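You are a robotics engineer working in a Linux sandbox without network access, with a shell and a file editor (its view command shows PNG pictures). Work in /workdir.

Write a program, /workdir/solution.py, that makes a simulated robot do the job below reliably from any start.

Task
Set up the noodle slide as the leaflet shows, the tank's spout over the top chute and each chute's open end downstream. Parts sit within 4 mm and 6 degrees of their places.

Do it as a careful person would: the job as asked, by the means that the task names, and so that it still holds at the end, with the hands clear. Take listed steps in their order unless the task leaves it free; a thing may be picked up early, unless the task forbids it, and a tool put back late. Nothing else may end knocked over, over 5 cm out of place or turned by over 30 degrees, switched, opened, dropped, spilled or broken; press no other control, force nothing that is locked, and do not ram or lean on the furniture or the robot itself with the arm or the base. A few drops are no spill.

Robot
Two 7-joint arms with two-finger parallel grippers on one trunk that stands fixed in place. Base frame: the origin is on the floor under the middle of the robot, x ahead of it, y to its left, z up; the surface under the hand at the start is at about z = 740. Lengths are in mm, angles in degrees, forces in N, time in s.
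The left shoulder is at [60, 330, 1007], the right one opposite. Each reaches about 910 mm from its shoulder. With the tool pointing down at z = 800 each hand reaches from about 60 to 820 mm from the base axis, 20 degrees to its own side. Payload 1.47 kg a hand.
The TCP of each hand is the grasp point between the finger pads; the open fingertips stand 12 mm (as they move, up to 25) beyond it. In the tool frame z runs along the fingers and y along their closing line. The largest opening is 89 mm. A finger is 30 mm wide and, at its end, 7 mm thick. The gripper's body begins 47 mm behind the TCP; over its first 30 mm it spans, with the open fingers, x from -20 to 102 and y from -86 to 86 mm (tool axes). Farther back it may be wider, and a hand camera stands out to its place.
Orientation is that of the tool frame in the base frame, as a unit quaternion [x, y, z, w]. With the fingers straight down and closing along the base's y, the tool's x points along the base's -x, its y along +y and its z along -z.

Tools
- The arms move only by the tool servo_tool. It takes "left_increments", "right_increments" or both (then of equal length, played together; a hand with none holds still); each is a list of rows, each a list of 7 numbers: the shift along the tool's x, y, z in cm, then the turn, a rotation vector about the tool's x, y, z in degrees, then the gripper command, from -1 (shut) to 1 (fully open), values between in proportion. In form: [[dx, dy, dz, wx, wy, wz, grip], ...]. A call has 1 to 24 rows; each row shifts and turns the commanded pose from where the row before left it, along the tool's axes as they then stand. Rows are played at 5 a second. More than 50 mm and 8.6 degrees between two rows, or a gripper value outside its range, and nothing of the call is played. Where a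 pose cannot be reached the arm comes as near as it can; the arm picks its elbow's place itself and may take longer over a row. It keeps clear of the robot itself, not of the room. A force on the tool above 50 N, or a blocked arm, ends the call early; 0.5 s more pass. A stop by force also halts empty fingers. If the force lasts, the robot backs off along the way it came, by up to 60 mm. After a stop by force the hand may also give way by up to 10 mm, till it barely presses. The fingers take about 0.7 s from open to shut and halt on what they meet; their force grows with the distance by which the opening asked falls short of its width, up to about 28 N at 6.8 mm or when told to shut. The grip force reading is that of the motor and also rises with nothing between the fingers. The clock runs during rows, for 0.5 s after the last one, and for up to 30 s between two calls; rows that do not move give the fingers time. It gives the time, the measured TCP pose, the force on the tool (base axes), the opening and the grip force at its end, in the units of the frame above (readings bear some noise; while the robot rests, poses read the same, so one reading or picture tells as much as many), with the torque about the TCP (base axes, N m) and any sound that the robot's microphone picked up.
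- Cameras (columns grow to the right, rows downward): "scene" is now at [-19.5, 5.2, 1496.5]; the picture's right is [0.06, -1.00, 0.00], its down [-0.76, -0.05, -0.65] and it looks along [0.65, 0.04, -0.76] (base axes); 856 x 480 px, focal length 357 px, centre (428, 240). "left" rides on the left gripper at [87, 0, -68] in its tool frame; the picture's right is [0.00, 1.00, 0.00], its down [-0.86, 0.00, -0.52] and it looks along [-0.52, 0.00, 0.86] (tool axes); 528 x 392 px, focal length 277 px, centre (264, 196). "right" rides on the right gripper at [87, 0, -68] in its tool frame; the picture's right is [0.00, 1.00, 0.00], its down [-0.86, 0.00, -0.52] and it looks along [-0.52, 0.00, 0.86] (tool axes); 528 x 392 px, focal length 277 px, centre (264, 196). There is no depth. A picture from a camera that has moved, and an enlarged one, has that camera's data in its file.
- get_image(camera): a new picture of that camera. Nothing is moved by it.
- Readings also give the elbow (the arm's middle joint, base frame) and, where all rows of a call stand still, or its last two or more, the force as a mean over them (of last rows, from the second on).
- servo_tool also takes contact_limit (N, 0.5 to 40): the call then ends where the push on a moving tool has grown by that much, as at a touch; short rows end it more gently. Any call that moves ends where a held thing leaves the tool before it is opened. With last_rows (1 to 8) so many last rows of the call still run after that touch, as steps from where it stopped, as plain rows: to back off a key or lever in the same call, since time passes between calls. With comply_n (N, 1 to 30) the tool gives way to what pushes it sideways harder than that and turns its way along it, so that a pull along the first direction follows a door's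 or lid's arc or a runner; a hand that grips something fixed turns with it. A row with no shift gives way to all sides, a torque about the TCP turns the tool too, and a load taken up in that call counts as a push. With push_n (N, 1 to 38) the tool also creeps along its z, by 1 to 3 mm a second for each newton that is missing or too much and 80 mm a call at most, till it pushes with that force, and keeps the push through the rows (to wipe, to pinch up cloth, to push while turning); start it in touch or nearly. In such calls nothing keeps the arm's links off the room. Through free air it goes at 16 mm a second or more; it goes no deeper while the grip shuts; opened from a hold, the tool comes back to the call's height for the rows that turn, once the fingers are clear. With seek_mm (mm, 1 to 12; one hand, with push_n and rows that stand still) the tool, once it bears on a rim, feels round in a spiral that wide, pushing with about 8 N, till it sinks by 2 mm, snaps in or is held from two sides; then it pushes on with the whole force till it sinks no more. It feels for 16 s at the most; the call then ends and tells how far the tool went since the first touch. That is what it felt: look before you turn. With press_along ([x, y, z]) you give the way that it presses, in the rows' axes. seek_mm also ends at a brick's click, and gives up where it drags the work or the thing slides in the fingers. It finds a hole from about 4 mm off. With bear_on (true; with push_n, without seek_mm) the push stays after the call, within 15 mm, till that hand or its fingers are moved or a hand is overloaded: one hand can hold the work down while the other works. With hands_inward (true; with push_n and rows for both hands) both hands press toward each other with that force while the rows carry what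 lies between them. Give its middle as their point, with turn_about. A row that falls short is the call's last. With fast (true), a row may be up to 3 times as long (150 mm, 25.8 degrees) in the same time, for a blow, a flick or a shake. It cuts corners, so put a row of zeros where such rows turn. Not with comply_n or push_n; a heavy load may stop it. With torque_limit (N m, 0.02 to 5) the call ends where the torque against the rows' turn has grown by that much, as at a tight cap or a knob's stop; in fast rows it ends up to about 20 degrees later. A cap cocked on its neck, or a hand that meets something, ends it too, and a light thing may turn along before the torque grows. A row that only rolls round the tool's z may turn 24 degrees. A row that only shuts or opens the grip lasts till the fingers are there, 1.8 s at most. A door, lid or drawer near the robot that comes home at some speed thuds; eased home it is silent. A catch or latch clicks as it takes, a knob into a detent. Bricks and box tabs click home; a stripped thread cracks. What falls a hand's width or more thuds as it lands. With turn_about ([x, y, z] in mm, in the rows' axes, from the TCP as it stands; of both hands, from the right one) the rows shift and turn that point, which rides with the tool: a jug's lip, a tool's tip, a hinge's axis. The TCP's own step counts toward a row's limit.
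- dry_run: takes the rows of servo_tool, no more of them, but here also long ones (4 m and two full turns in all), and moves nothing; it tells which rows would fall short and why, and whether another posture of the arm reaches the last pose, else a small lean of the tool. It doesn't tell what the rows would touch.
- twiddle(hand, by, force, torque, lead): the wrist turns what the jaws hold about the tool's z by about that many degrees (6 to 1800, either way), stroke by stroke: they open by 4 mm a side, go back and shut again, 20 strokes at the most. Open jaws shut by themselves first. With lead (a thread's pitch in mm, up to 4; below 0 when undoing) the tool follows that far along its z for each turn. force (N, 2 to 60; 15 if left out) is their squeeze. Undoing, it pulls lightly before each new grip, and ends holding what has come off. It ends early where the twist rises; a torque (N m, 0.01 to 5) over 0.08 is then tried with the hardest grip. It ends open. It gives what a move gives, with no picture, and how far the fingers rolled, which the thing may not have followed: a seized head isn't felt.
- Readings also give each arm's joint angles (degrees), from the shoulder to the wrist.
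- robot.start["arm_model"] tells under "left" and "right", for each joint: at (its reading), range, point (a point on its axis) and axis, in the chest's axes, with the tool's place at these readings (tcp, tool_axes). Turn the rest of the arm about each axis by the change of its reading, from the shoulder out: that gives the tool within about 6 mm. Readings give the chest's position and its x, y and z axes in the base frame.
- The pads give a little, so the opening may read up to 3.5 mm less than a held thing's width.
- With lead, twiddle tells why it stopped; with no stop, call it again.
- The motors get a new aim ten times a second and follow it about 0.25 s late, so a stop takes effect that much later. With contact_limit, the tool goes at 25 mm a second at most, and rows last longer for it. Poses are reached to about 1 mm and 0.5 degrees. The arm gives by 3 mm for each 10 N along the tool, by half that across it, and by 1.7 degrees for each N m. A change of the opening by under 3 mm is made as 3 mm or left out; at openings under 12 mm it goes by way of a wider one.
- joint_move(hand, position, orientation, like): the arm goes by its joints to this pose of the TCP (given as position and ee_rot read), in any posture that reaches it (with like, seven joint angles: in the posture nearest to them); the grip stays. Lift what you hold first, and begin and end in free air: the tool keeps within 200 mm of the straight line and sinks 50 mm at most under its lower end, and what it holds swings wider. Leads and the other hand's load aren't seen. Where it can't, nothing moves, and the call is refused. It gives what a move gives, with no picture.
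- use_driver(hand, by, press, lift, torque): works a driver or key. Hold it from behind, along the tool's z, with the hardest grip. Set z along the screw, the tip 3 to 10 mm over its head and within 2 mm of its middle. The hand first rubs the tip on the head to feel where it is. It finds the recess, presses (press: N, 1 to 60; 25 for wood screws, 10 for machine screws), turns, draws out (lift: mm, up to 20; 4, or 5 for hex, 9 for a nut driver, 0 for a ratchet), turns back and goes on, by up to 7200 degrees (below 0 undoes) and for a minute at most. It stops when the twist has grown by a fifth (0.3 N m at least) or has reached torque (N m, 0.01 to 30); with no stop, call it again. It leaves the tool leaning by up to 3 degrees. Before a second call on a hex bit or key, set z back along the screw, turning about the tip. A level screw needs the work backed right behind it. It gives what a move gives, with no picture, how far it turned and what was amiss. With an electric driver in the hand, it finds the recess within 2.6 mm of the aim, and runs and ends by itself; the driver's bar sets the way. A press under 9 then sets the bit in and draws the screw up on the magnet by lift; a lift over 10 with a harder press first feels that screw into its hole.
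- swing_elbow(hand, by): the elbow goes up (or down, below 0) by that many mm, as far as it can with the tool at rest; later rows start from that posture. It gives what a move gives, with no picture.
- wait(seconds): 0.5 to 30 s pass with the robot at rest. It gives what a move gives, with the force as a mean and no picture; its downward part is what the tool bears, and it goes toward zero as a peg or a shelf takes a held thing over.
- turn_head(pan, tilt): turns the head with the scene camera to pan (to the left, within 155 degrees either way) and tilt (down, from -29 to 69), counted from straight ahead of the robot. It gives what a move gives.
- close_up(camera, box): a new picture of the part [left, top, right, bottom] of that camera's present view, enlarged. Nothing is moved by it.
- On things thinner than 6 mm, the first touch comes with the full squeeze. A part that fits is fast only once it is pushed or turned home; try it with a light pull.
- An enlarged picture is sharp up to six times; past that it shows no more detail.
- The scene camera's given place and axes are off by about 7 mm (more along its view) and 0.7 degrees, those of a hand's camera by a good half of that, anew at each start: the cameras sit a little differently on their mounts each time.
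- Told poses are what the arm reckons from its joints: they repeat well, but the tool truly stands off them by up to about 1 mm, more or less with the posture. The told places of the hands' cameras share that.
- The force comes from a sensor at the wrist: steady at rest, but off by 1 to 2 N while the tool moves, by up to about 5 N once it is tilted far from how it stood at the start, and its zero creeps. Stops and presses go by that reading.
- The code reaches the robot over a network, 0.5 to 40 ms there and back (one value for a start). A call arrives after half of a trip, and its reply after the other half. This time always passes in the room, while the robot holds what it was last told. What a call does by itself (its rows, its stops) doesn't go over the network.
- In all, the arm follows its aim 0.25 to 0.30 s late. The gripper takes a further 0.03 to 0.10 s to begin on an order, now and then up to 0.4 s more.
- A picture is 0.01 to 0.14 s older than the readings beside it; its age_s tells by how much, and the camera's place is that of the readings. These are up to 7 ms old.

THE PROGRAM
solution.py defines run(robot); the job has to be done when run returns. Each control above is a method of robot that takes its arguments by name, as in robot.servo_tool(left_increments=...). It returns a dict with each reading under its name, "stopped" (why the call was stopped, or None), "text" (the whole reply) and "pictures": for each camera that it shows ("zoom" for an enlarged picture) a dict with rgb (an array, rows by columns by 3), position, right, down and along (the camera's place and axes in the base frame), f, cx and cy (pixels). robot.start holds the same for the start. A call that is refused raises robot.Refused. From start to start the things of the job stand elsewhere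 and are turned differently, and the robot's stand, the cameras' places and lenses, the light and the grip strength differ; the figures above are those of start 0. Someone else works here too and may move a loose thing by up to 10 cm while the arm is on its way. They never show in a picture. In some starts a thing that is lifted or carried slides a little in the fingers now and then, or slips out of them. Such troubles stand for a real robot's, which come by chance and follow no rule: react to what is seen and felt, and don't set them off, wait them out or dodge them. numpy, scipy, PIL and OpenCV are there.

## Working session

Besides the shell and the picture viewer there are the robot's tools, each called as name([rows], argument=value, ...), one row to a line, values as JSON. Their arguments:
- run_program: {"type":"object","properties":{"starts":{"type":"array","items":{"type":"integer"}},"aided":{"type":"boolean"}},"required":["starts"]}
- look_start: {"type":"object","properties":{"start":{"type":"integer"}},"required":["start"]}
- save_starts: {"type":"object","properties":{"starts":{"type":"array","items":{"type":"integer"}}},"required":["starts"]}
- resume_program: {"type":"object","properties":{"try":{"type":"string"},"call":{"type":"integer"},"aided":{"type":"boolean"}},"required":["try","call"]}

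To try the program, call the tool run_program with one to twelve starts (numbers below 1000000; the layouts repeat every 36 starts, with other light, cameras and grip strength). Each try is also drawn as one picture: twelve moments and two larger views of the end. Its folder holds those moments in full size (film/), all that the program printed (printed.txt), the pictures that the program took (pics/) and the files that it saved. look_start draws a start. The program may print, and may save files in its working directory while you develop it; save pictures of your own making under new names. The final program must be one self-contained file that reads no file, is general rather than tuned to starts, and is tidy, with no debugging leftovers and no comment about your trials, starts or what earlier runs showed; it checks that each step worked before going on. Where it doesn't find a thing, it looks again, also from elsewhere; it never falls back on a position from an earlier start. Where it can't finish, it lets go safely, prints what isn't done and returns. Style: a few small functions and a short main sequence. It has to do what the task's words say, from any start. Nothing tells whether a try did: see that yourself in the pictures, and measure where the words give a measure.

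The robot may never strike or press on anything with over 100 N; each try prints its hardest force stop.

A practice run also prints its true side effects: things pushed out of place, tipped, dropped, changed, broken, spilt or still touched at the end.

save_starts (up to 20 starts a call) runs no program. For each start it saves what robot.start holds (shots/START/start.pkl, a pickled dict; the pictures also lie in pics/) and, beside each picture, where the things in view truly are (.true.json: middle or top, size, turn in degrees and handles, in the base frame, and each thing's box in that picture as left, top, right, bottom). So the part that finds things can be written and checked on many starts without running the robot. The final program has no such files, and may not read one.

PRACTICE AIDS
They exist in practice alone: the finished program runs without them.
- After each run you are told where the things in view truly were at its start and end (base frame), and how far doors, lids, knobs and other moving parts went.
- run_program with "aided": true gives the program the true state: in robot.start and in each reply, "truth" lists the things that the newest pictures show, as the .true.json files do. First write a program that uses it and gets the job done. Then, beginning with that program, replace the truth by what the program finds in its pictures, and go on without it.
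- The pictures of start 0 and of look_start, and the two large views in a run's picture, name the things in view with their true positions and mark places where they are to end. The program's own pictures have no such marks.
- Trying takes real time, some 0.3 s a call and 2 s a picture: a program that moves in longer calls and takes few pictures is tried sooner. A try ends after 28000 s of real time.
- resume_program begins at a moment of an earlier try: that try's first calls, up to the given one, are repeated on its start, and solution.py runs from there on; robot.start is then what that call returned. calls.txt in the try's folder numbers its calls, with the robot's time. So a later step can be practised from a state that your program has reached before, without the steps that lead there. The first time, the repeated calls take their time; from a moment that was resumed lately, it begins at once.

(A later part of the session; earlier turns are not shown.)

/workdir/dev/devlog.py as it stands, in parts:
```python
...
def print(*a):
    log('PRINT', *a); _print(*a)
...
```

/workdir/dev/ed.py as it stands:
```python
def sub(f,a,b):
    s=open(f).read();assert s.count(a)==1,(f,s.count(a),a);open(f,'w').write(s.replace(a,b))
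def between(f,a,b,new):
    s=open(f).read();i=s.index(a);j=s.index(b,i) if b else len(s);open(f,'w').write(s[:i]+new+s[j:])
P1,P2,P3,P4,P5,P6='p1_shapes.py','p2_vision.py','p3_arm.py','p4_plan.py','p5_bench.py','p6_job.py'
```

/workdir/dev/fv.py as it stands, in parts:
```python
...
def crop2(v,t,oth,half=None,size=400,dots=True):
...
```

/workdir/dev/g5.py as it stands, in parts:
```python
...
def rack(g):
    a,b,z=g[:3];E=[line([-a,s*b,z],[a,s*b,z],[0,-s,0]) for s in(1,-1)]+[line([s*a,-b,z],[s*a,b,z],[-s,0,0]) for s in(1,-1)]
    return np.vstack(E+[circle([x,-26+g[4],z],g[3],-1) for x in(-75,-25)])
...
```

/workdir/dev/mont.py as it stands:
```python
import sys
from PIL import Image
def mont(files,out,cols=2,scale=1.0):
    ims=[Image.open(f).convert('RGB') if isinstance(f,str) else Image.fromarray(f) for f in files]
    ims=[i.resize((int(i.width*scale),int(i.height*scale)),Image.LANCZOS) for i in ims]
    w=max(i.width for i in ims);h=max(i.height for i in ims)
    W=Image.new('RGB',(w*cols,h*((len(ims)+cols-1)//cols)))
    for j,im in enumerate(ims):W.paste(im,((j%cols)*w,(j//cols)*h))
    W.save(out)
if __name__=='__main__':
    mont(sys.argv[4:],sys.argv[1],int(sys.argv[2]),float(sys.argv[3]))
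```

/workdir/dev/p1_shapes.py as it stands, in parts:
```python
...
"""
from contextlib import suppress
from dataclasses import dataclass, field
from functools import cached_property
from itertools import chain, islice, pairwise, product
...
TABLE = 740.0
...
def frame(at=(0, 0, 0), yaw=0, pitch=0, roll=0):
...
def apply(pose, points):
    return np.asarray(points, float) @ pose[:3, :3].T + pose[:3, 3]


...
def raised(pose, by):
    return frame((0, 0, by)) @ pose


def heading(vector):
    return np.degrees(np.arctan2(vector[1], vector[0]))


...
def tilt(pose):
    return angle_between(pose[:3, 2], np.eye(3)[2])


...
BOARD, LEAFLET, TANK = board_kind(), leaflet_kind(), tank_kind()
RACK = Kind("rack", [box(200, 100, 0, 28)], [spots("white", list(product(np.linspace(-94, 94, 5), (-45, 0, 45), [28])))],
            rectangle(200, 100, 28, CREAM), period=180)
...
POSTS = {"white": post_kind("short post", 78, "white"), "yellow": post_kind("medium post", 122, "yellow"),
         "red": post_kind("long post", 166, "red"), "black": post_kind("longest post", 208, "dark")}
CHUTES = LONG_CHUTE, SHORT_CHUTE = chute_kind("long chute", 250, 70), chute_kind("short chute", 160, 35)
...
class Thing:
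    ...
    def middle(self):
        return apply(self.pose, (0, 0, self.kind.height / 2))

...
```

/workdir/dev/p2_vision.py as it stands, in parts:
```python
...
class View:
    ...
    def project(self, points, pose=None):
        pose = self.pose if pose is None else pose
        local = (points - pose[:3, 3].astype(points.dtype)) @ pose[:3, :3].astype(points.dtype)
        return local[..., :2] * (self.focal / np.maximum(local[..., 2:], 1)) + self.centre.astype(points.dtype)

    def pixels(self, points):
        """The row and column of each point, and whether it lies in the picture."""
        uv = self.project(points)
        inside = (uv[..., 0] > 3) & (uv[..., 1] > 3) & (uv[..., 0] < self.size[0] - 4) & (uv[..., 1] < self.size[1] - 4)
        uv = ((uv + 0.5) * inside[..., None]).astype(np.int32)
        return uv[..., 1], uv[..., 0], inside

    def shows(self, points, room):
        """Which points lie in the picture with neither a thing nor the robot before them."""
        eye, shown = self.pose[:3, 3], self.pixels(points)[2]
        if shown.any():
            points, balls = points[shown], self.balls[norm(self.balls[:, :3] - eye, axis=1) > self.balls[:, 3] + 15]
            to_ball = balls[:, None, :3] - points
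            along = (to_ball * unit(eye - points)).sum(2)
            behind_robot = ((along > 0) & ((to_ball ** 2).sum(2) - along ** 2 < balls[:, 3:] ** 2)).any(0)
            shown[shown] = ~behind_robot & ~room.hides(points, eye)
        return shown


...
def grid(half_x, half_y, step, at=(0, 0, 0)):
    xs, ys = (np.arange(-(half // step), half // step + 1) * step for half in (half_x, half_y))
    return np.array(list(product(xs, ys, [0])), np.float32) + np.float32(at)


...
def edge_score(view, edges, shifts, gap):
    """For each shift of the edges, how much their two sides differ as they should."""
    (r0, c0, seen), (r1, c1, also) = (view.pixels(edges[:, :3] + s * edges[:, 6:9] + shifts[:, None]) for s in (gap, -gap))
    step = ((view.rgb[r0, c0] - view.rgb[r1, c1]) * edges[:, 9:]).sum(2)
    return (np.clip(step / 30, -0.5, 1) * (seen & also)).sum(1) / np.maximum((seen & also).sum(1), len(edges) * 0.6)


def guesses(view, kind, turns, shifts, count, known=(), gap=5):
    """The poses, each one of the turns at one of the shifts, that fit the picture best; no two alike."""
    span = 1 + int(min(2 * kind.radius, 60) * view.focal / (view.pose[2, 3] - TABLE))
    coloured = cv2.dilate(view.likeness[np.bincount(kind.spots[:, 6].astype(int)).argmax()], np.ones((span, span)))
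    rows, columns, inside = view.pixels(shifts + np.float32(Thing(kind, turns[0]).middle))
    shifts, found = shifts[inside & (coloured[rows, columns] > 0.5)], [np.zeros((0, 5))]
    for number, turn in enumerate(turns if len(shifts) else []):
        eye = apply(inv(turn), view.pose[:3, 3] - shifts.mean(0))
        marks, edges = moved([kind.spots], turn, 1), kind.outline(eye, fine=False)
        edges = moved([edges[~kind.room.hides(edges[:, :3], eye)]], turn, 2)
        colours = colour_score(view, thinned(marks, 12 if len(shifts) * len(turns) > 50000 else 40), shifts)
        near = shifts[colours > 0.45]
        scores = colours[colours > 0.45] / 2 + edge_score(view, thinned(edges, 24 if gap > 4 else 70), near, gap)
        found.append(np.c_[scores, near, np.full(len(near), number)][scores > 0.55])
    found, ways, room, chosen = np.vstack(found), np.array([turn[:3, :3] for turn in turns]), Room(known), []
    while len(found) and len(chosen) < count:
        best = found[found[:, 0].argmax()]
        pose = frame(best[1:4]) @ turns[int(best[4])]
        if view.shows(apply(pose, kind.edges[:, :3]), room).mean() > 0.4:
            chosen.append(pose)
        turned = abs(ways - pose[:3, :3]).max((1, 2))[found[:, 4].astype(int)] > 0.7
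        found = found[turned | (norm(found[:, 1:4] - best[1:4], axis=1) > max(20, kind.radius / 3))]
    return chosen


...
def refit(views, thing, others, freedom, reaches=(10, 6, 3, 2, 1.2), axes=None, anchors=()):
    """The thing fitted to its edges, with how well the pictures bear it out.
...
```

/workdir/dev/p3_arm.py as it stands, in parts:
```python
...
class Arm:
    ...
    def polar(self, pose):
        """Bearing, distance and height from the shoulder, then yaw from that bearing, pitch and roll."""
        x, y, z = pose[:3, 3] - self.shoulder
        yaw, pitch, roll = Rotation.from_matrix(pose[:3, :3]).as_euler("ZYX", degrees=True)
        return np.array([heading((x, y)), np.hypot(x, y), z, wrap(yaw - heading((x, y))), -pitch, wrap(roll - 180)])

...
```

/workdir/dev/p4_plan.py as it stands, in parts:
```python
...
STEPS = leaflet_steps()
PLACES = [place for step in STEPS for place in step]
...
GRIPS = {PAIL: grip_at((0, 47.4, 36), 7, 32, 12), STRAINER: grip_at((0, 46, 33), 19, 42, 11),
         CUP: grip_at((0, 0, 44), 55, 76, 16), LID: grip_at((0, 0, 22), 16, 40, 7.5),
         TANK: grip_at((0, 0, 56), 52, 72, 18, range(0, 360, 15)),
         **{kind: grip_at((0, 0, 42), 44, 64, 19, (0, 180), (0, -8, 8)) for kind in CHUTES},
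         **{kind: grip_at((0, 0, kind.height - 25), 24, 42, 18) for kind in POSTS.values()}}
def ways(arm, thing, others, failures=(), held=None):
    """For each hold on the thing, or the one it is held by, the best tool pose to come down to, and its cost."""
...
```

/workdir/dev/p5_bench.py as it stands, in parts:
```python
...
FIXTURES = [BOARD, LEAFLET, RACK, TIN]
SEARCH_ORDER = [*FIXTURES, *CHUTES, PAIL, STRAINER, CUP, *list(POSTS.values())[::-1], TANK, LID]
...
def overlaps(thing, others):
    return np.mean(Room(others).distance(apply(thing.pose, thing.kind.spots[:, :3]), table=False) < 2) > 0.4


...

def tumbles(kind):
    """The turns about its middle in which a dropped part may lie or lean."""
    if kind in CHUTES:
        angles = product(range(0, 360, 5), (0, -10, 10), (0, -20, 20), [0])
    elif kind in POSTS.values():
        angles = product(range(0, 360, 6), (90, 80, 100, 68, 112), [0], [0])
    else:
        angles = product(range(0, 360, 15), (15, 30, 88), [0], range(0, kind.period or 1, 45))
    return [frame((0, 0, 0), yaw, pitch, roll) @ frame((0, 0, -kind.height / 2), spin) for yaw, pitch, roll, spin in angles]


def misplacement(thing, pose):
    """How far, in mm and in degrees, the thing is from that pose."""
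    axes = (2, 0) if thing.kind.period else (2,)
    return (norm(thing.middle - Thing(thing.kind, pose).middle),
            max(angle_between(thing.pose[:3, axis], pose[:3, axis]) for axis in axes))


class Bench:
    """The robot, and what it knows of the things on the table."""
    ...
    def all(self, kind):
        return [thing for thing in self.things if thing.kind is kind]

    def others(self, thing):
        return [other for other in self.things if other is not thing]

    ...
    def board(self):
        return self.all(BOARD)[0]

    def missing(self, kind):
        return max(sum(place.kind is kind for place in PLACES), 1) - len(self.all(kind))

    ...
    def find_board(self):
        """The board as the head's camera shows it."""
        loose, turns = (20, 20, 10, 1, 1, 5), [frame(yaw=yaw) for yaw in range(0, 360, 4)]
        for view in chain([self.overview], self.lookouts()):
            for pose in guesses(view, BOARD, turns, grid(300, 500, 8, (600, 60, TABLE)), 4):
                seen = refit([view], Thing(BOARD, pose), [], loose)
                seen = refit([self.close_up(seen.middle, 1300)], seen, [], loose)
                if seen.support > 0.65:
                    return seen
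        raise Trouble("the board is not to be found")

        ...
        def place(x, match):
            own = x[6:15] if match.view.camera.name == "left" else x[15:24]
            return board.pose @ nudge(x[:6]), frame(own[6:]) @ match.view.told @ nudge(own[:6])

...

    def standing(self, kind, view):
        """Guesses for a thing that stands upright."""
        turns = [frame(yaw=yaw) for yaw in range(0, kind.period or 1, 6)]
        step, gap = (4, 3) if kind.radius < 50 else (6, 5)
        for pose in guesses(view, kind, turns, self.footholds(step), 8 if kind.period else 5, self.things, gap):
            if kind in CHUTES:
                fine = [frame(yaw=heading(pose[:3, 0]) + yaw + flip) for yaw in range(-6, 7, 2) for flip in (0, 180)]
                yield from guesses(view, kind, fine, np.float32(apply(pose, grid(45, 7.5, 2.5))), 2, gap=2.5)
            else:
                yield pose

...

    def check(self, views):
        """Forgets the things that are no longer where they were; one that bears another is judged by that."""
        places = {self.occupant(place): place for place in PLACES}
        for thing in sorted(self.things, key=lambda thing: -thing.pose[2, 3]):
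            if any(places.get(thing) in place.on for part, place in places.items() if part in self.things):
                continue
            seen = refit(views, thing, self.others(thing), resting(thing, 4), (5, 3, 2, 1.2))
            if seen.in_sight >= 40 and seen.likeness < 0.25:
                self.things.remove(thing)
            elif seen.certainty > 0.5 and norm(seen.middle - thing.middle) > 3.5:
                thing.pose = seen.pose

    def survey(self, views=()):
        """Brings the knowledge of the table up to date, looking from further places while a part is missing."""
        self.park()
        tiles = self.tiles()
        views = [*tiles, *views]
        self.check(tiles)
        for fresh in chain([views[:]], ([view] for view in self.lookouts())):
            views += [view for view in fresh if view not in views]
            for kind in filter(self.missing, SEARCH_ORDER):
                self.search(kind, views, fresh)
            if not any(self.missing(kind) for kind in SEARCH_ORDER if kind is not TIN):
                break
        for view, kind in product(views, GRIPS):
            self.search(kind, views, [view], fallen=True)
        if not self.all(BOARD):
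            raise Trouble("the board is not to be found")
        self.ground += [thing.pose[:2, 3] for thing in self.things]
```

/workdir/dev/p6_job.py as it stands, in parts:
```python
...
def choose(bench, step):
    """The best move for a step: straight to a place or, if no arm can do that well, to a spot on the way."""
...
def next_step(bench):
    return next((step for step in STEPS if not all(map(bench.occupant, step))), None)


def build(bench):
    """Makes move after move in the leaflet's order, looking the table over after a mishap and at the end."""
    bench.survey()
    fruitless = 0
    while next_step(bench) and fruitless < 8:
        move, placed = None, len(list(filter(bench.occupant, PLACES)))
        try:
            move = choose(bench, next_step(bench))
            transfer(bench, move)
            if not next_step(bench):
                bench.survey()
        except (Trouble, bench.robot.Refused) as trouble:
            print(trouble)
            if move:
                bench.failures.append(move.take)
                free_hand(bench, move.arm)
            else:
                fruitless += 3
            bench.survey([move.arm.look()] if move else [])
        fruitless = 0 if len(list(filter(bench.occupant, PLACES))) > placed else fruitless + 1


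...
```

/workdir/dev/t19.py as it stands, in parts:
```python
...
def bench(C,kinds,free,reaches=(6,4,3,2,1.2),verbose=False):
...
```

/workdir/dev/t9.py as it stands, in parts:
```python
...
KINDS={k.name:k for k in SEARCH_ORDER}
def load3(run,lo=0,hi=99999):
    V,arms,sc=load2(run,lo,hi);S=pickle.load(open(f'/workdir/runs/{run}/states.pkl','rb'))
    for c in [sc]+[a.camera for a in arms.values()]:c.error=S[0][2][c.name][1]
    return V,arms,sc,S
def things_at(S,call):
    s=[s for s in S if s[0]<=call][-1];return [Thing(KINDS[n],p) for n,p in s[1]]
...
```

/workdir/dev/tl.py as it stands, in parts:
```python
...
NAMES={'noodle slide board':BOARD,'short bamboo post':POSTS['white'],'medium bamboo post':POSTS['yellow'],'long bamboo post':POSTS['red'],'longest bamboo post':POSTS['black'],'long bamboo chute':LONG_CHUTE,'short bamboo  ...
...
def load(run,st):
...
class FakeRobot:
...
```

```bash
cd /workdir/dev; cat t6.py; cat > st.py <<'EOF'
"states: python3 st.py run kindword"
from tl import *
S=pickle.load(open(f'/workdir/runs/{sys.argv[1]}/states.pkl','rb'));prev=None
for call,th,_ in S:
    cur=[(n,tuple(np.round(apply(p,(0,0,{k.name:k for k in SEARCH_ORDER}[n].height/2))).astype(int).tolist()),round(tilt(p))) for n,p in th if sys.argv[2] in n]
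    if cur!=prev:print(call,[c[1:] for c in cur])
    prev=cur
EOF
python3 st.py 013_start9 cup; python3 st.py 013_start0 medium; python3 st.py 013_start5 medium;  python3 st.py 013_start6 "short post" | head; awk '/^MOVE cup/{f++} f>=5' ../runs/013_start9/log.txt | grep -v "get_image\|close_up\|wait n=0" | cut -c1-200 | head -12
```

```text
"offline planner test on true layouts, with things found in the data"
from t2 import *
def bench_from(st):
    V,T,b=prep(st);S=pickle.load(open(f'/workdir/shots/{st}/start.pkl','rb'))
    B=Bench(FakeRobot(S));B.things=[b];tiles=V[1:7];t0=time.time();views=list(tiles)
    for fresh in [tiles]+[[V[i]] for i in (17,11,16,10,12,18)]:
        views+=[v for v in fresh if v not in views]
        for kind in filter(B.missing,SEARCH_ORDER):B.search(kind,views,fresh)
        m=[k.name for k in SEARCH_ORDER if B.missing(k)]
        if not m:break
        print('   missing',m)
    s=''
    for c in B.things[1:]:
        e=min([(norm(t.pose[:2,3]-c.pose[:2,3]),abs(wrap(heading(t.pose[:3,0])-heading(c.pose[:3,0])))*bool(c.kind.period)) for t in T if t.kind is c.kind],default=(0,0))
        s+=' %s %.2f e%.0f/%.0f'%(''.join(w[0]+w[-1] for w in c.kind.name.split()),c.certainty,*e)
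    print(st,'%.1fs'%(time.time()-t0),s)
    pickle.dump([(t.kind.name,t.pose) for t in B.things],open(f'things{st}.pkl','wb'))
    return B
if __name__=='__main__':
  for st in map(int,sys.argv[1:]):bench_from(st)
43 [((522, -254, 765), 0), ((470, -83, 765), 0)]
136 [((522, -254, 765), 0), ((480, -7, 765), 0)]
204 [((522, -254, 765), 0), ((500, -244, 795), 2)]
258 [((522, -254, 765), 0), ((943, 675, 793), 20)]
290 [((943, 675, 793), 20), ((470, -1, 765), 0)]
55 [((629, -357, 812), 0), ((634, -307, 812), 0)]
287 [((634, -307, 812), 0)]
465 [((635, -307, 812), 0)]
499 [((650, -45, 813), 0)]
645 [((650, -45, 813), 0), ((633, -44, 830), 0)]
783 [((551, -160, 808), 0)]
826 [((651, -45, 813), 0), ((634, -44, 830), 0)]
863 [((651, -45, 813), 0), ((582, -55, 813), 0)]
893 [((582, -55, 813), 0), ((566, -53, 830), 0)]
926 [((582, -55, 813), 0), ((651, -45, 813), 0)]
43 [((633, -197, 812), 0), ((631, -247, 812), 0)]
258 [((633, -197, 812), 0), ((598, 6, 813), 0)]
290 [((598, 6, 813), 0), ((582, 6, 830), 0)]
360 [((598, 6, 813), 0), ((527, 13, 813), 0)]
540 [((527, 13, 813), 0), ((513, 13, 830), 0)]
572 [((527, 13, 813), 0), ((597, 7, 813), 0)]
44 [((600, -481, 784), 0), ((765, -336, 784), 0)]
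255 [((457, -71, 790), 0), ((765, -336, 784), 0)]
478 [((457, -71, 790), 0), ((445, -70, 808), 0)]
550 [((457, -71, 790), 0), ((699, -75, 752), 88)]
MOVE cup left cost 2 sink 5 [ -39.  527. -217.  -36.   -0.    0.] [668.  153.2 764. ] cpu 66
  c291 t=495.5 servo n=1 l [229.6, 679.1, 1150.8] q [-68 -15   3 102   1  93  -1] F [0.4, 0.0, 0.0] w 76.2    
  c292 t=500.9 servo n=24 l [488.0, 32.0, 1150.6] q [ -5  18  53  71 -14  98 -25] F [0.2, 0.1, 0.4] w 76.2    
  c293 t=501.8 servo n=1 l [469.8, -1.6, 1149.7] q [  0  20  54  69 -16  99 -26] F [-0.1, -0.5, 0.2] w 76.2    
  c294 t=504.0 servo n=8 l [470.5, -1.7, 859.8] q [ -5  26  48 112 -24  53 -20] F [0.6, -0.4, 0.0] w 76.2    
    FIT23 follow_thing cup sup 1.00 n36 [0.7] d [ 0.87 -1.06  0.    0.    0.   -0.  ] at [470.9  -2.2 739.8] tilt 0.0 sh [0. 0. 0.]
  c297 t=508.4 servo n=8 l [471.0, -2.4, 788.7] q [ -1  34  43 113 -32  46 -14] F [0.4, -0.1, 0.2] w 76.2 {'contact_limit': 6}   
    FIT24 follow_thing cup sup 0.94 n36 [0.9] d [ 0.17 -0.16 -0.01  0.    0.   -0.  ] at [471.1  -2.3 739.8] tilt 0.0 sh [0. 0. 0.]
  c300 t=511.1 servo n=1 l [471.2, -2.4, 789.2] q [ -1  34  43 113 -32  46 -14] F [0.5, -0.1, 0.5] w 54.7    
  c301 t=512.5 servo n=4 l [471.1, -1.6, 820.8] q [ -3  30  46 112 -29  49 -16] F [0.5, -0.2, -1.1] w 54.7    
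      T [('dipping cup', (471.0, -2.0, 797.0), 112.0, 0)]
    FIT25 measure_load cup sup 0.92 n48 [0.7] d [-1.38 -0.16  0.47  0.05 -0.68 -0.08] at [470.7   0.4 770.9] tilt 0.7 sh [-0.3  1.7 -0.6]
```

```bash
cd /workdir/dev; f() { grep -v "get_image\|close_up\|wait n=0" | cut -c1-${1:-215}; }; grep -B7 -A2 "PRINT the right arm fell short" ../runs/013_start9/log.txt | f; echo; grep -B14 -A1 -m1 "PRINT stopped in row 4" ../runs/013_start0/log.txt | f 260; echo;  grep -B6 -A1 -m1 "PRINT the right arm fell short" ../runs/013_start0/log.txt | f;  grep -B6 -A1 -m1 "PRINT the right arm fell short" ../runs/013_start6/log.txt | f
```

```text
    FIT21 measure_load cup sup 0.96 n51 [0.6] d [-1.73 -1.35  1.67 -0.05 -1.25 -0.03] at [ 522.7 -255.1  769.3] tilt 1.3 sh [-1.1  0.1 -0.4]
  c272 t=468.5 servo n=1 r [524.0, -255.1, 852.8] q [-97 -13 106 137  27  30 -26] F [-0.4, 0.6, -1.9] w 54.7    
      T [('dipping cup', (525.0, -255.0, 828.0), 83.0, 0)]
  c273 t=471.4 servo n=11 r [668.1, 77.5, 852.3] q [-123  -58  138   63   40   58  -12] F [-0.4, 0.7, -1.2] w 54.7    
      T [('dipping cup', (669.0, 79.0, 828.0), 97.0, 1)]
  c274 t=472.3 servo n=1 r [669.5, 79.5, 843.3] q [-123  -59  138   64   41   56  -13] F [-0.4, 1.0, 9.9] w 54.7    
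      T [('dipping cup', (625.0, 105.0, 792.0), 101.0, 8), ('dipping cup', (671.0, 81.0, 819.0), 97.0, 2)]
PRINT the right arm fell short
  c275 t=474.0 servo n=6 r [469.1, -3.0, 835.1] q [-93 -21 131 126  33  31 -30] F [-0.6, 0.6, -1.0] w 54.7    
      T [('dipping cup', (470.0, -2.0, 810.0), 112.0, 1), ('dipping cup', (498.0, 53.0, 765.0), 97.0, 84)]

  c283 t=395.3 servo n=4 l [230.1, 679.1, 1150.6] q [-66 -15   2 102   0  93  -1] F [0.2, 0.5, -0.1] w 88.8    
  c284 t=400.7 servo n=23 r [395.9, -3.1, 1148.8] q [-15 -31  44 115  30  66 -22] F [-0.6, 0.1, 0.0] w 41.6    
  c285 t=401.8 servo n=3 r [396.8, -3.4, 1057.4] q [-13 -32  48 129  35  52 -26] F [-0.9, 0.4, 0.9] w 41.6    
MOVE medium post right cost 25 sink 18 [   2.  573. -147.   13.   12.    0.] [650.5 -44.8 746. ] cpu 82
  c288 t=433.6 servo n=1 r [397.0, -3.7, 1057.9] q [-13 -32  48 129  35  52 -26] F [-1.1, 0.3, 0.7] w 41.6    
  c289 t=436.3 servo n=11 r [632.6, -306.5, 1058.1] q [-39  12  46  94  -7  66  -8] F [-0.5, 0.1, 0.2] w 41.6    
  c290 t=437.8 servo n=4 r [631.9, -308.4, 929.5] q [-40  18  45 109 -14  46  -4] F [-0.2, -0.1, 0.0] w 41.6    
    FIT37 follow_thing medium post sup 0.39 n104 [1. 1. 0.] d [0.61 0.66 0.15 0.   0.   0.  ] at [ 634.3 -306.7  746.3] tilt 0.0 sh [0. 0. 0.]
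  c293 t=440.6 servo n=8 r [634.2, -306.9, 912.6] q [-38  20  43 111 -16  43  -3] F [-0.4, -0.1, 1.2] w 41.6 {'contact_limit': 6} stopped in row 4 (right hand): the force on the tool changed by as much as was asked; the   
      T [('medium bamboo post', (653.0, -276.0, 834.0), -110.0, 1)]
PRINT stopped in row 4 (right hand): the force on the tool changed by as much as was asked; the commanded pose now lies on the row's line, as far along as the tool got
  c294 t=442.2 servo n=5 r [633.3, -307.8, 981.7] q [-40  15  45 105 -10  53  -6] F [-0.4, 0.2, -0.6] w 41.6    

    FIT83 measure_load medium post sup 0.49 n201 [0.2 0.3 0.3] d [-1.76  0.2   1.61 -1.83  6.05 -0.92] at [593.3 -54.4 769.2] tilt 6.5 sh [-0.2  0.  -0.1]
    FIT84 measure_load medium post sup 0.62 n169 [0.3 0.4 0.3] d [ 1.97  2.87 -0.18 -0.52  4.27  0.17] at [593.7 -54.  758.4] tilt 4.5 sh [-0.2 -0.1 -0.1]
  c723 t=1109.7 servo n=3 r [566.4, -62.8, 886.4] q [ -5  21  36 112 -20  41  18] F [-0.5, -0.1, -0.9] w 23.5    
      T [('medium bamboo post', (583.0, -56.0, 831.0), -100.0, 3)]
PRINT the right arm fell short
  c724 t=1110.6 servo n=2 r [566.3, -63.3, 927.2] q [ -6  17  37 109 -16  47  16] F [-0.4, -0.2, -0.9] w 23.5    
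    FIT909 measure_load medium post sup 0.25 n174 [0.  0.5] d [ 4.47  0.09 -2.77  0.89  0.88  1.58] at [504.3 -90.3 781.5] tilt 2.1 sh [ 0.5  1.  -0.1]
    FIT910 measure_load medium post sup 0.33 n178 [0.  0.4] d [ 0.46  0.45  3.25 -0.21 -2.97 -1.2 ] at [512.9 -91.9 761.5] tilt 4.3 sh [ 0.5  1.1 -0.1]
  c4734 t=6059.9 servo n=2 r [505.0, -98.6, 892.6] q [-62 -18  96 139  97  12 -81] F [-1.0, 2.3, 20.8] w 23.6    
      T [('medium bamboo post', (500.0, -101.0, 830.0), -133.0, 1)]
PRINT the right arm fell short
  c4735 t=6060.7 servo n=1 r [501.4, -100.7, 903.8] q [-53 -14  89 141  88   8 -74] F [-0.6, 1.0, 1.8] w 23.6    
```

```bash
cd /workdir/dev; sed -n 300,328p p1_shapes.py; grep -n "^PRINT\|^MOVE" ../runs/013_start0/log.txt | cut -c1-110 | sed -n 5,26p
```

```text
def leaflet_kind():
    """It leans back, toward +x, on its stand."""
    sheet = frame((76, 0, 134), pitch=-60)
    margin = [(x, y, 0) for x, y in product(np.linspace(-146, 146, 5), np.linspace(-206, 206, 6))
              if abs(x) > 140 or abs(y) > 200]
    return Kind("leaflet", [box(304, 422, -15, 0, base=sheet), box(110, 422, 0, 60, 110)],
                [moved([spots("white", margin)], sheet, 1)], [moved(rectangle(304, 422, 0, CREAM, 20), sheet, 2)], period=360)


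BOARD, LEAFLET, TANK = board_kind(), leaflet_kind(), tank_kind()
RACK = Kind("rack", [box(200, 100, 0, 28)], [spots("white", list(product(np.linspace(-94, 94, 5), (-45, 0, 45), [28])))],
            rectangle(200, 100, 28, CREAM), period=180)
TIN = Kind("tin", [tube(58, 0, 140)], [ring("wood", 45, 140), belt("blue", 58, (20, 100))], [circle(58, 140, BRIGHT, n=36)])
PAIL = Kind("pail", [tube(50, 0, 45, 44.7), tube(45, 0, 5)], [ring("white", 47.4, 45, n=16)],
            [circle(50, 45, CREAM, n=36), circle(44.7, 45, CREAM, (1, 0), n=36)])
STRAINER = Kind("strainer", [tube(55, 26, 38, 38), tube(42, 8, 26, 36), tube(30, 0, 8)], [ring("yellow", 47, 40, n=16)],
                [circle(55, 38, STRAW, n=48), circle(39.5, 40, STRAW, (1, 0), n=24)], [circle(55, 27.5, STRAW, (0, 1), n=48)],
                rounded=True)
CUP = Kind("cup", [tube(27.5, 25, 50, 25), tube(24.5, 0, 25)], [ring("blue", 26.5, 50), belt("blue", 26, (22, 38))],
           [circle(25.2, 50, WARM, n=36)])
LID = Kind("lid", [tube(27, 7, 12), tube(21, 0, 7), tube(8, 12, 28)], [ring("wood", 22, 12, n=12), belt("dark", 8, [18])],
           [circle(26.8, 11.8, ROSY, n=36), circle(26.8, 7.3, ROSY, (0, 1), n=36)], [circle(8, 12, -BRIGHT, (0, 1), n=16)],
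           rounded=True)
POSTS = {"white": post_kind("short post", 78, "white"), "yellow": post_kind("medium post", 122, "yellow"),
         "red": post_kind("long post", 166, "red"), "black": post_kind("longest post", 208, "dark")}
CHUTES = LONG_CHUTE, SHORT_CHUTE = chute_kind("long chute", 250, 70), chute_kind("short chute", 160, 35)

261:MOVE short post right cost 1 sink 18 [  -8.  649. -197.   -7.   -0.    0.] [533.1 -35.7 746. ] cpu 44
320:MOVE medium post right cost 24 sink 18 [  -3.  570. -147.   78.   12.    0.] [650.5 -44.8 746. ] cpu 46
347:PRINT the held thing left the tool (test)
394:MOVE medium post right cost 25 sink 18 [   2.  573. -147.   13.   12.    0.] [650.5 -44.8 746. ] cpu 82
403:PRINT stopped in row 4 (right hand): the force on the tool changed by as much as was asked; the commanded 
452:MOVE short post right cost 25 sink 18 [  15.  714. -197.   -0.   12.    0.] [514.1 103.  746. ] cpu 122
509:MOVE longest post right cost 29 sink 18 [ -1. 618. -62.   1.  38.   0.] [620.6 238.8 746. ] cpu 128
567:MOVE medium post right cost 2 sink 18 [   2.  575. -147.  -17.   -0.    0.] [650.5 -44.8 746. ] cpu 129
577:PRINT stopped in row 4 (right hand): the force on the tool changed by as much as was asked; the commanded 
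623:MOVE medium post right cost 10 sink 18 [   2.  574. -147.   43.   12.    0.] [650.5 -44.8 746. ] cpu 171
675:MOVE long post right cost 22 sink 18 [   8.  637. -103.   52.   12.    0.] [651.9  10.9 746. ] cpu 173
729:MOVE long post right cost 18 sink 18 [   4.  626. -104.  -19.   25.    0.] [632.9 149.6 746. ] cpu 174
754:PRINT the held thing left the tool (test)
803:MOVE long post right cost 21 sink 18 [   4.  627. -104.   41.   25.    0.] [632.9 149.6 746. ] cpu 231
862:PRINT no medium post is to be found
872:MOVE medium post right cost 22 sink 18 [  27.  638. -130.  -27.   25.    0.] [581.1 -54.3 746. ] cpu 235
880:PRINT the medium post is not where it was
893:MOVE medium post right cost 38 sink 18 [  27.  641. -129.  -12.   -0.    0.] [581.1 -54.3 746. ] cpu 238
901:PRINT the medium post is not where it was
914:MOVE medium post right cost 52 sink 18 [  27.  638. -130.  -27.   25.    0.] [581.1 -54.3 746. ] cpu 241
986:PRINT the right arm fell short
1058:MOVE medium post right cost 3 sink 18 [  19.  519. -151.   -4.    0.    0.] [650.5 -44.8 746. ] cpu 302
```

```bash
cd /workdir/dev; cat > e.py <<'EOF'
from ed import *
sub(P1,'from contextlib import suppress\n','from contextlib import suppress\nfrom copy import copy\n')
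sub(P2,'''    def shows(self, points, room):''','''    def without(self, things):
        """The same picture with the colours of these things dimmed, so that they are not found again."""
        view, mask = copy(self), np.ones(self.rgb.shape[:2], np.float32)
        for thing in things:
            outline = np.clip(self.project(apply(thing.pose, thing.kind.skin)), -3000, 3000)
            cv2.fillConvexPoly(mask, cv2.convexHull(np.int32(outline + 0.5)), 0.2)
        view.likeness = self.likeness * mask
        return view

    def shows(self, points, room):''')
sub(P2,'''    """The poses, each one of the turns at one of the shifts, that fit the picture best; no two alike."""''',
'''    """The scores and poses, each one of the turns at one of the shifts, that fit the picture best; no two alike."""''')
sub(P2,'            chosen.append(pose)\n','            chosen.append((best[0], pose))\n')
sub(P2,'len(edges) * 0.6)','len(edges) * 0.6 + 0.1)')
between(P5,'def tumbles(kind):','def misplacement','''def tumbles(kind):
    """The ways in which a dropped part may stand, lean or lie on a level; each with all its turns about the upright."""
    if kind in CHUTES:
        leans, step = product((0, -10, 10), (0, -20, 20), [0]), 5
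    elif kind in POSTS.values():
        leans, step = product((0, 15, 40, 60, 72, 82, 90, 98, 108, 120), [0], [0]), 6
    else:
        leans, step = product((0, 10, 24, 88), [0], range(0, kind.period or 1, 45)), 15
    for pitch, roll, spin in leans:
        lean = frame(pitch=pitch, roll=roll) @ frame((0, 0, -kind.height / 2), spin)
        lean = raised(lean, -apply(lean, kind.skin)[:, 2].min())
        yield [frame(yaw=yaw) @ lean for yaw in range(0, 360 if pitch or kind.period else 1, step)]


''')
sub(P5,'for pose in guesses(view, BOARD,','for _, pose in guesses(view, BOARD,')
between(P5,'    def standing(self, kind, view):','    def check(self, views):','''    def standing(self, kind, views):
        """Guesses for a thing that stands upright."""
        turns = [frame(yaw=yaw) for yaw in range(0, kind.period or 1, 6)]
        step, gap = (4, 3) if kind.radius < 50 else (6, 5)
        footholds, count = self.footholds(step), 8 if kind.period else 5
        for view in views:
            for score, pose in guesses(view, kind, turns, footholds, count, self.things, gap):
                if kind in CHUTES:
                    fine = [frame(yaw=heading(pose[:3, 0]) + yaw + flip) for yaw in range(-6, 7, 2) for flip in (0, 180)]
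                    yield from guesses(view, kind, fine, np.float32(apply(pose, grid(45, 7.5, 2.5))), 2, gap=2.5)
                else:
                    yield score, pose

    def fallen(self, kind, views):
        """Guesses for a part that has come down on the table, the board or the rack."""
        tops = [apply(thing.pose, grid(*thing.kind.solids[0].half[:2], 5, (0, 0, thing.kind.height)))
                for thing in self.all(BOARD) + self.all(RACK)]
        levels = np.float32(np.vstack([grid(330, 720, 5, (560, 60, TABLE)), *tops]))
        found = [guess for view, turns in product(views, tumbles(kind))
                 for guess in guesses(view, kind, turns, levels, 2, self.things, 3)]
        return sorted(found, key=lambda guess: -guess[0])[:30]

    def search(self, kind, views, fresh, fallen=False):
        """Looks for missing things of this kind in the fresh pictures, and judges them by all."""
        freedom = (8, 8, 6, 6, 6, 6) if fallen else (8, 8, 0.3, 0, 0, 5 * bool(kind.period))
        while self.missing(kind):
            dimmed = {view: view.without(self.all(kind)) if self.all(kind) else view for view in views}
            poses = [pose for _, pose in (self.fallen if fallen else self.standing)(kind, [dimmed[view] for view in fresh])]
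            poses += [board.pose @ place.pose for board in self.all(BOARD) for place in PLACES if place.kind is kind]
            found = [refit(list(dimmed.values()), Thing(kind, pose), self.things, freedom, (12, 8, 4, 2, 1.2)[not fallen:])
                     for pose in poses if not overlaps(Thing(kind, pose), self.things)]
            best = max((thing for thing in found if not overlaps(thing, self.things)), key=lambda t: t.certainty, default=None)
            if best is None or best.certainty < (0.3 if kind in FIXTURES else 0.45):
                return
            self.things.append(best)

''')
sub(P5,'''        for view, kind in product(views, GRIPS):
            self.search(kind, views, [view], fallen=True)
''','''        for kind in GRIPS:
            self.search(kind, views, views, fallen=True)
''')
between(P6,'    fruitless = 0\n    while','        try:\n            move = choose','''    fruitless, most = 0, 0
    while next_step(bench) and fruitless < 8:
        move = None
''')
sub(P6,'''        fruitless = 0 if len(list(filter(bench.occupant, PLACES))) > placed else fruitless + 1
''','''        placed = len(list(filter(bench.occupant, PLACES)))
        fruitless, most = 0 if placed > most else fruitless + 1, max(most, placed)
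''')
EOF
python3 e.py; python3 t6.py 0 1 2 3 4 5 6 7 8 9
```

```text
   missing ['tank']
   missing ['tank']
0 28.1s  lt 1.00 e0/0 rk 0.86 e0/0 tn 0.88 e0/0 lgce 0.99 e1/0 lgce 0.93 e2/0 stce 0.98 e1/0 pl 0.99 e2/0 sr 0.74 e2/0 cp 0.93 e2/0 cp 0.92 e2/0 ltpt 0.81 e1/0 lgpt 0.93 e1/0 lgpt 0.92 e1/0 mmpt 0.85 e1/0 mmpt 0.83 e1/0 stpt 0.79 e1/0 stpt 0.77 e2/0 ld 0.82 e0/0 tk 0.93 e3/1
   missing ['short post']
1 32.6s  lt 0.96 e0/0 rk 0.88 e0/0 tn 0.89 e0/0 lgce 0.96 e2/0 lgce 0.94 e3/0 stce 0.97 e4/0 pl 1.00 e2/0 sr 0.76 e4/0 cp 0.94 e4/0 cp 0.92 e2/0 ltpt 0.88 e3/0 lgpt 0.93 e2/0 lgpt 0.93 e2/0 mmpt 0.88 e4/0 mmpt 0.84 e4/0 stpt 0.73 e2/0 tk 0.97 e2/1 ld 0.84 e0/0 stpt 0.71 e0/0
2 28.0s  lt 0.99 e0/0 rk 0.75 e0/0 tn 0.97 e0/0 lgce 0.96 e0/0 lgce 0.95 e1/0 stce 0.96 e2/1 pl 1.00 e0/0 sr 0.80 e0/0 cp 0.92 e1/0 cp 0.92 e1/0 ltpt 0.89 e1/0 lgpt 0.93 e1/0 lgpt 0.92 e0/0 mmpt 0.88 e1/0 mmpt 0.80 e1/0 stpt 0.81 e1/0 stpt 0.80 e1/0 tk 0.97 e2/1 ld 0.78 e0/0
3 35.0s  lt 0.94 e0/0 rk 0.82 e0/0 tn 0.78 e0/0 lgce 0.95 e2/0 lgce 0.93 e2/1 stce 0.95 e2/0 pl 1.00 e2/0 sr 0.84 e3/0 cp 0.94 e3/0 cp 0.93 e3/0 ltpt 0.86 e3/0 lgpt 0.95 e2/0 lgpt 0.94 e2/0 mmpt 0.87 e2/0 mmpt 0.81 e1/0 stpt 0.81 e2/0 stpt 0.81 e4/0 tk 0.97 e3/1 ld 0.82 e0/0
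4 29.6s  lt 0.95 e0/0 rk 0.75 e0/0 tn 0.86 e0/0 lgce 0.96 e3/0 lgce 0.96 e4/1 stce 0.92 e4/1 pl 1.00 e3/0 sr 0.74 e4/0 cp 0.97 e2/0 cp 0.96 e3/0 ltpt 0.81 e4/0 lgpt 0.91 e2/0 lgpt 0.89 e3/0 mmpt 0.86 e4/0 mmpt 0.82 e4/0 stpt 0.77 e4/0 stpt 0.74 e3/0 tk 0.97 e5/0 ld 0.76 e0/0
5 32.8s  lt 0.98 e0/0 rk 0.87 e0/0 tn 0.92 e0/0 lgce 0.98 e1/0 lgce 0.91 e1/0 stce 0.93 e0/0 pl 0.99 e1/0 sr 0.80 e2/0 cp 0.94 e1/0 cp 0.91 e1/0 ltpt 0.84 e2/0 lgpt 0.95 e1/0 lgpt 0.93 e1/0 mmpt 0.85 e1/0 mmpt 0.83 e1/0 stpt 0.82 e2/0 stpt 0.70 e2/0 tk 0.88 e1/2 ld 0.84 e0/0
   missing ['short post']
6 37.1s  lt 0.99 e0/0 rk 0.89 e0/0 tn 0.81 e0/0 lgce 0.94 e1/0 lgce 0.94 e1/0 stce 0.95 e2/0 pl 1.00 e1/0 sr 0.75 e1/0 cp 0.89 e1/0 cp 0.89 e1/0 ltpt 0.87 e1/0 lgpt 0.93 e1/0 lgpt 0.84 e1/0 mmpt 0.83 e0/0 mmpt 0.80 e0/0 stpt 0.73 e1/0 tk 0.97 e1/0 ld 0.84 e0/0 stpt 0.57 e1/0
7 36.2s  lt 0.99 e0/0 rk 0.84 e0/0 tn 0.83 e0/0 lgce 0.96 e0/0 lgce 0.84 e1/0 stce 0.97 e2/0 pl 1.00 e2/0 sr 0.83 e2/0 cp 1.00 e1/0 cp 0.97 e1/0 ltpt 0.85 e2/0 lgpt 0.96 e2/0 lgpt 0.93 e1/0 mmpt 0.89 e1/0 mmpt 0.85 e2/0 stpt 0.79 e2/0 stpt 0.78 e2/0 tk 0.97 e2/0 ld 0.76 e0/0
8 35.5s  lt 0.95 e0/0 rk 0.63 e0/0 tn 0.94 e0/0 lgce 0.94 e3/0 lgce 0.93 e2/1 stce 0.89 e2/1 pl 0.92 e1/0 sr 0.75 e1/0 cp 0.94 e1/0 cp 0.93 e1/0 ltpt 0.87 e0/0 lgpt 0.92 e1/0 lgpt 0.89 e1/0 mmpt 0.84 e1/0 mmpt 0.76 e1/0 stpt 0.75 e1/0 stpt 0.69 e1/0 tk 0.96 e4/1 ld 0.92 e0/0
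9 30.2s  lt 0.98 e0/0 rk 0.73 e0/0 tn 0.89 e0/0 lgce 0.97 e0/0 lgce 0.96 e1/1 stce 0.93 e2/0 pl 1.00 e2/0 sr 0.76 e2/0 cp 0.92 e2/0 cp 0.81 e2/0 ltpt 0.85 e1/0 lgpt 0.95 e2/0 lgpt 0.89 e1/0 mmpt 0.89 e0/0 mmpt 0.87 e0/0 stpt 0.77 e1/0 stpt 0.76 e1/0 tk 0.96 e3/0 ld 0.86 e0/0
```

```bash
cd /workdir/dev; cat > t24.py <<'EOF'
"replay of fallen searches: run lo hi kind"
from t9 import *
def case(run,lo,hi,name):
    V,arms,sc,S=load3(run,lo,hi);kind=KINDS[name]
    L0=pickle.load(open(f'/workdir/shots/0/start.pkl','rb'));B=Bench(FakeRobot(L0));B.arms=arms
    B.things=things_at(S,hi+3)
    T={(t['name'],tuple(t['centre']),t['tilt'],t['yaw']) for v in V for t in v.truth or [] if NAMES.get(t['name']) is kind}
    B.things=[t for t in B.things if t.kind is not kind or (tilt(t.pose)<3 and any(norm(t.middle-c)<6 for _,c,_,_ in T))]
    print(run,name,len(V),'views; truth',[t[1:] for t in T],'missing',B.missing(kind));n=len(B.things);t0=time.time()
    tiles=[v for v in V if v.camera.name=='scene'];hands=[v for v in V if v.camera.name!='scene']
    B.search(kind,tiles+hands[:1],tiles+hands[:1])
    if len(B.things)>n:print('  from tiles')
    B.search(kind,V,hands[1:])
    if len(B.things)>n:print('  standing')
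    t1=time.time();B.search(kind,V,V,True)
    for t in B.things[n:]:
        print('  found',t.middle.round(),'tilt %.0f cert %.2f sup %.2f'%(tilt(t.pose),t.certainty,t.support),np.round(t.colours,1),'%.0fs %.0fs'%(t1-t0,time.time()-t1))
        print('  takes',{a.side:ways(a,t,B.others(t))[1].min().round() for a in arms.values()})
        step=[s for s in STEPS if any(p.kind is kind for p in s)][0]
        try:m=choose(B,step);print('  choose',m.thing.kind.name,m.arm.side,round(m.cost),m.sink,m.arm.polar(m.take).round())
        except Trouble as e:print('  ',e)
    return B,V
if __name__=='__main__':
    a=sys.argv[1:];case(a[0],int(a[1]),int(a[2]),a[3])
EOF
for s in 0 6 9; do echo $s; grep -n "^DROP\|^MOVE\|^PRINT\|close_up" ../runs/013_start$s/log.txt | awk '/close_up/{c=$2; n++; next} {print c, n, $0; n=0}' | cut -c1-70 | awk '$2>=6' | head -12; done
```

```text
0
c44 7 58:MOVE pail right cost 8 sink 5 [  17.  485. -218.   -2.   -0. 
c254 6 394:MOVE medium post right cost 25 sink 18 [   2.  573. -147.  
c305 6 452:MOVE short post right cost 25 sink 18 [  15.  714. -197.   
c431 6 623:MOVE medium post right cost 10 sink 18 [   2.  574. -147.  
c564 6 803:MOVE long post right cost 21 sink 18 [   4.  627. -104.   4
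c645 6 872:MOVE medium post right cost 22 sink 18 [  27.  638. -130.  
c663 6 893:MOVE medium post right cost 38 sink 18 [  27.  641. -129.  
c681 6 914:MOVE medium post right cost 52 sink 18 [  27.  638. -130.  
c749 8 1058:MOVE medium post right cost 3 sink 18 [  19.  519. -151.  
c826 6 1119:MOVE medium post left cost 59 sink 18 [ -33.  682. -130. -
c893 6 1222:MOVE medium post right cost 16 sink 18 [  29.  577. -129. 
c1109 6 1598:PRINT no medium post is to be found
6
c44 7 47:MOVE pail right cost 8 sink 5 [  20.  407. -218.   -5.   -0. 
c74 6 86:MOVE pail left cost 9 sink 5 [ -51.  678. -218.   -9.   -0.  
c157 7 219:MOVE cup right cost 1 sink 5 [ -28.  408. -217.   -2.   -0.
c322 6 504:MOVE medium post right cost 6 sink 18 [   2.  550. -147.   
c478 6 683:MOVE medium post right cost 27 sink 18 [  26.  549. -129.  
c494 6 702:MOVE short post left cost 40 sink 18 [ -46.  554. -173.   3
c515 6 762:MOVE medium post right cost 47 sink 18 [  26.  547. -131.  
c567 6 783:MOVE medium post right cost 57 sink 18 [  26.  549. -130.  
c609 6 847:MOVE medium post right cost 30 sink 18 [  29.  492. -129.  
c653 6 915:MOVE medium post right cost 57 sink 18 [  26.  549. -130.  
c698 6 989:MOVE medium post right cost 30 sink 18 [  29.  492. -129.  
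c743 6 1059:MOVE medium post right cost 57 sink 18 [  26.  549. -130. 
9
c43 7 46:MOVE pail left cost 4 sink 5 [ -41.  670. -218.   56.   -0.  
c136 6 182:MOVE cup left cost 1 sink 5 [ -39.  539. -217.   24.   -0. 
c168 6 260:MOVE cup left cost 13 sink 5 [ -53.  721. -187.    7.   14.
c225 6 317:MOVE cup right cost 15 sink 5 [   9.  467. -217.    6.   12
c290 6 364:MOVE cup left cost 2 sink 5 [ -39.  527. -217.  -36.   -0. 
c328 6 419:PRINT no hand can bring the cup to its place
c334 6 426:PRINT Not in place: cup, short post, short post, longest po
```

```bash
cd /workdir/dev; python3 st.py 013_start6 medium | head -4; (python3 t24.py 013_start0 245 287 "medium post"; python3 t24.py 013_start0 790 826 "medium post"; python3 t24.py 013_start9 159 204 cup) > o1.txt 2>&1 & (python3 t24.py 013_start6 313 356 "medium post"; python3 t24.py 013_start6 510 550 "short post"; python3 t24.py 013_start6 510 550 "medium post") > o2.txt 2>&1; wait; cat o1.txt o2.txt
```

```text
44 [((613, -364, 812), 0), ((610, -314, 812), 0)]
356 [((610, -314, 812), 0)]
385 [((572, -96, 813), 0)]
478 [((572, -96, 813), 0), ((557, -93, 830), 0)]
013_start0 medium post 13 views; truth [((635.0, -306.0, 812.0), 0, -95.0), ((653.0, -277.0, 834.0), 0, -110.0)] missing 1
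  found [ 652. -279.  835.] tilt 1 cert 0.61 sup 0.61 [0.8 0.8 0.7] 2s 21s
  takes {'left': np.float64(inf), 'right': np.float64(71.0)}
Traceback (most recent call last):
  File "/workdir/dev/t24.py", line 24, in <module>
    a=sys.argv[1:];case(a[0],int(a[1]),int(a[2]),a[3])
                   ~~~~^^^^^^^^^^^^^^^^^^^^^^^^^^^^^^^
  File "/workdir/dev/t24.py", line 20, in case
    try:m=choose(B,step);print('  choose',m.thing.kind.name,m.arm.side,round(m.cost),m.sink,m.arm.polar(m.take).round())
          ~~~~~~^^^^^^^^
  File "/workdir/dev/p6_job.py", line 42, in choose
    for pose in islice(free_spots(bench, thing, (400, 0)), 0, 48, 3):
                       ~~~~~~~~~~^^^^^^^^^^^^^^^^^^^^^^^^
  File "/workdir/dev/p6_job.py", line 11, in free_spots
    hull, room = cv2.convexHull(np.float32(bench.ground)), Room(bench.others(thing))
                 ~~~~~~~~~~~~~~^^^^^^^^^^^^^^^^^^^^^^^^^^
cv2.error: OpenCV(4.12.0) /io/opencv/modules/imgproc/src/convhull.cpp:143: error: (-215:Assertion failed) total >= 0 && (depth == CV_32F || depth == CV_32S) in function 'convexHull'

013_start0 medium post 15 views; truth [((551.0, -160.0, 838.0), 0, -107.0), ((551.0, -160.0, 806.0), 0, -107.0), ((650.0, -44.0, 842.0), 1, -69.0), ((577.0, -264.0, 768.0), 108, -99.0), ((652.0, -44.0, 812.0), 0, -69.0), ((652.0, -44.0, 835.0), 0, -69.0)] missing 1
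013_start9 cup 13 views; truth [((624.0, 104.0, 792.0), 8, 101.0), ((525.0, -256.0, 765.0), 0, 82.0)] missing 1
013_start6 medium post 13 views; truth [((609.0, -314.0, 812.0), 0, -86.0), ((545.0, -219.0, 769.0), 109, -97.0)] missing 1
013_start6 short post 12 views; truth [((700.0, -75.0, 752.0), 90, 92.0), ((457.0, -71.0, 790.0), 0, -121.0)] missing 1
013_start6 medium post 12 views; truth [((535.0, -210.0, 767.0), 106, -139.0), ((572.0, -96.0, 812.0), 0, -56.0)] missing 1
```

```bash
cd /workdir/dev; sed -i 's/B.arms=arms$/B.arms=arms;B.ground=[t.pose[:2,3] for t in things_at(S,50)]/' t24.py; cat > t25.py <<'EOF'
from t9 import *
from fv import crop2
ims=[]
for run,lo,hi,name,c in [('013_start6',510,550,'short post',(700,-75,752)),('013_start6',313,356,'medium post',(545,-219,769)),('013_start9',159,204,'cup',(624,104,792))]:
    V,arms,sc,S=load3(run,lo,hi);kind=KINDS[name]
    B=Bench(FakeRobot(pickle.load(open(f'/workdir/shots/0/start.pkl','rb'))));B.things=[t for t in things_at(S,hi+3)]
    tw=[t for t in B.things if t.kind is kind];B.things.remove(tw[-1]) if len(tw)>1 else 0
    D=[v.without(B.all(kind)) for v in V]
    G=B.fallen(kind,D);print(run,name,[(round(s,2),int(norm(Thing(kind,p).middle-c))) for s,p in G])
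    best=None
    for turns in tumbles(kind):
        for v in D:
            for s,p in guesses(v,kind,turns,np.float32(grid(10,10,5,(*c[:2],TABLE+24*(name=='cup')))),1,(),3):
                r=refit(D,Thing(kind,p),B.things,(8,8,6,6,6,6),(12,8,4,2,1.2))
                if best is None or r.certainty>best[0].certainty:best=r,s
    r,s=best;print('  best near',s,r.middle,tilt(r.pose),r.certainty,r.support,r.in_sight,np.round(r.colours,2),overlaps(r,B.things))
    ims+=([crop2(v,r,B.things,size=300) for v in V if v.pixels(r.middle[None])[2][0]]+[np.zeros((300,300,3),np.uint8)]*6)[:6]
mont(ims,'/workdir/pics/m.png',6)
EOF
python3 t25.py
```

```text
013_start6 short post [(np.float64(1.5), 72), (np.float64(1.5), 72), (np.float64(1.48), 83), (np.float64(1.48), 83), (np.float64(1.47), 72), (np.float64(1.47), 72), (np.float64(1.45), 83), (np.float64(1.45), 90), (np.float64(1.44), 100), (np.float64(1.44), 90), (np.float64(1.43), 83), (np.float64(1.43), 108), (np.float64(1.42), 100), (np.float64(1.41), 108), (np.float64(1.41), 108), (np.float64(1.41), 114), (np.float64(1.4), 114), (np.float64(1.4), 90), (np.float64(1.39), 19), (np.float64(1.39), 90), (np.float64(1.38), 114), (np.float64(1.37), 108), (np.float64(1.36), 83), (np.float64(1.36), 122), (np.float64(1.36), 81), (np.float64(1.34), 240), (np.float64(1.34), 83), (np.float64(1.34), 81), (np.float64(1.34), 225), (np.float64(1.34), 118)]
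  best near 1.162460554066306 [698.96 -74.59 752.33] 88.1464511769527 0.6842684268426843 0.6842684268426843 909 [0.83 0.96] False
013_start6 medium post [(np.float64(1.4), 18), (np.float64(1.38), 18), (np.float64(1.37), 1), (np.float64(1.37), 42), (np.float64(1.36), 12), (np.float64(1.35), 10), (np.float64(1.35), 1), (np.float64(1.35), 1), (np.float64(1.34), 10), (np.float64(1.34), 19), (np.float64(1.34), 193), (np.float64(1.32), 21), (np.float64(1.32), 1), (np.float64(1.31), 193), (np.float64(1.31), 1), (np.float64(1.31), 152), (np.float64(1.3), 177), (np.float64(1.3), 11), (np.float64(1.3), 11), (np.float64(1.29), 152), (np.float64(1.28), 12), (np.float64(1.28), 11), (np.float64(1.27), 177), (np.float64(1.26), 10), (np.float64(1.26), 12), (np.float64(1.26), 11), (np.float64(1.26), 35), (np.float64(1.24), 9), (np.float64(1.24), 25), (np.float64(1.24), 40)]
  best near 1.0200920048881978 [ 544.47 -219.18  770.33] 109.33545494519916 0.30288065843621403 0.757201646090535 729 [0.93 0.83] False
013_start9 cup [(np.float64(1.05), 710), (np.float64(0.93), 719), (np.float64(0.71), 723), (np.float64(0.71), 711), (np.float64(0.69), 720), (np.float64(0.58), 785), (np.float64(0.55), 766)]Traceback (most recent call last):
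  File "/workdir/dev/t25.py", line 16, in <module>
    r,s=best;print('  best near',s,r.middle,tilt(r.pose),r.certainty,r.support,r.in_sight,np.round(r.colours,2),overlaps(r,B.things))
    ^^^
TypeError: cannot unpack non-iterable NoneType object
```

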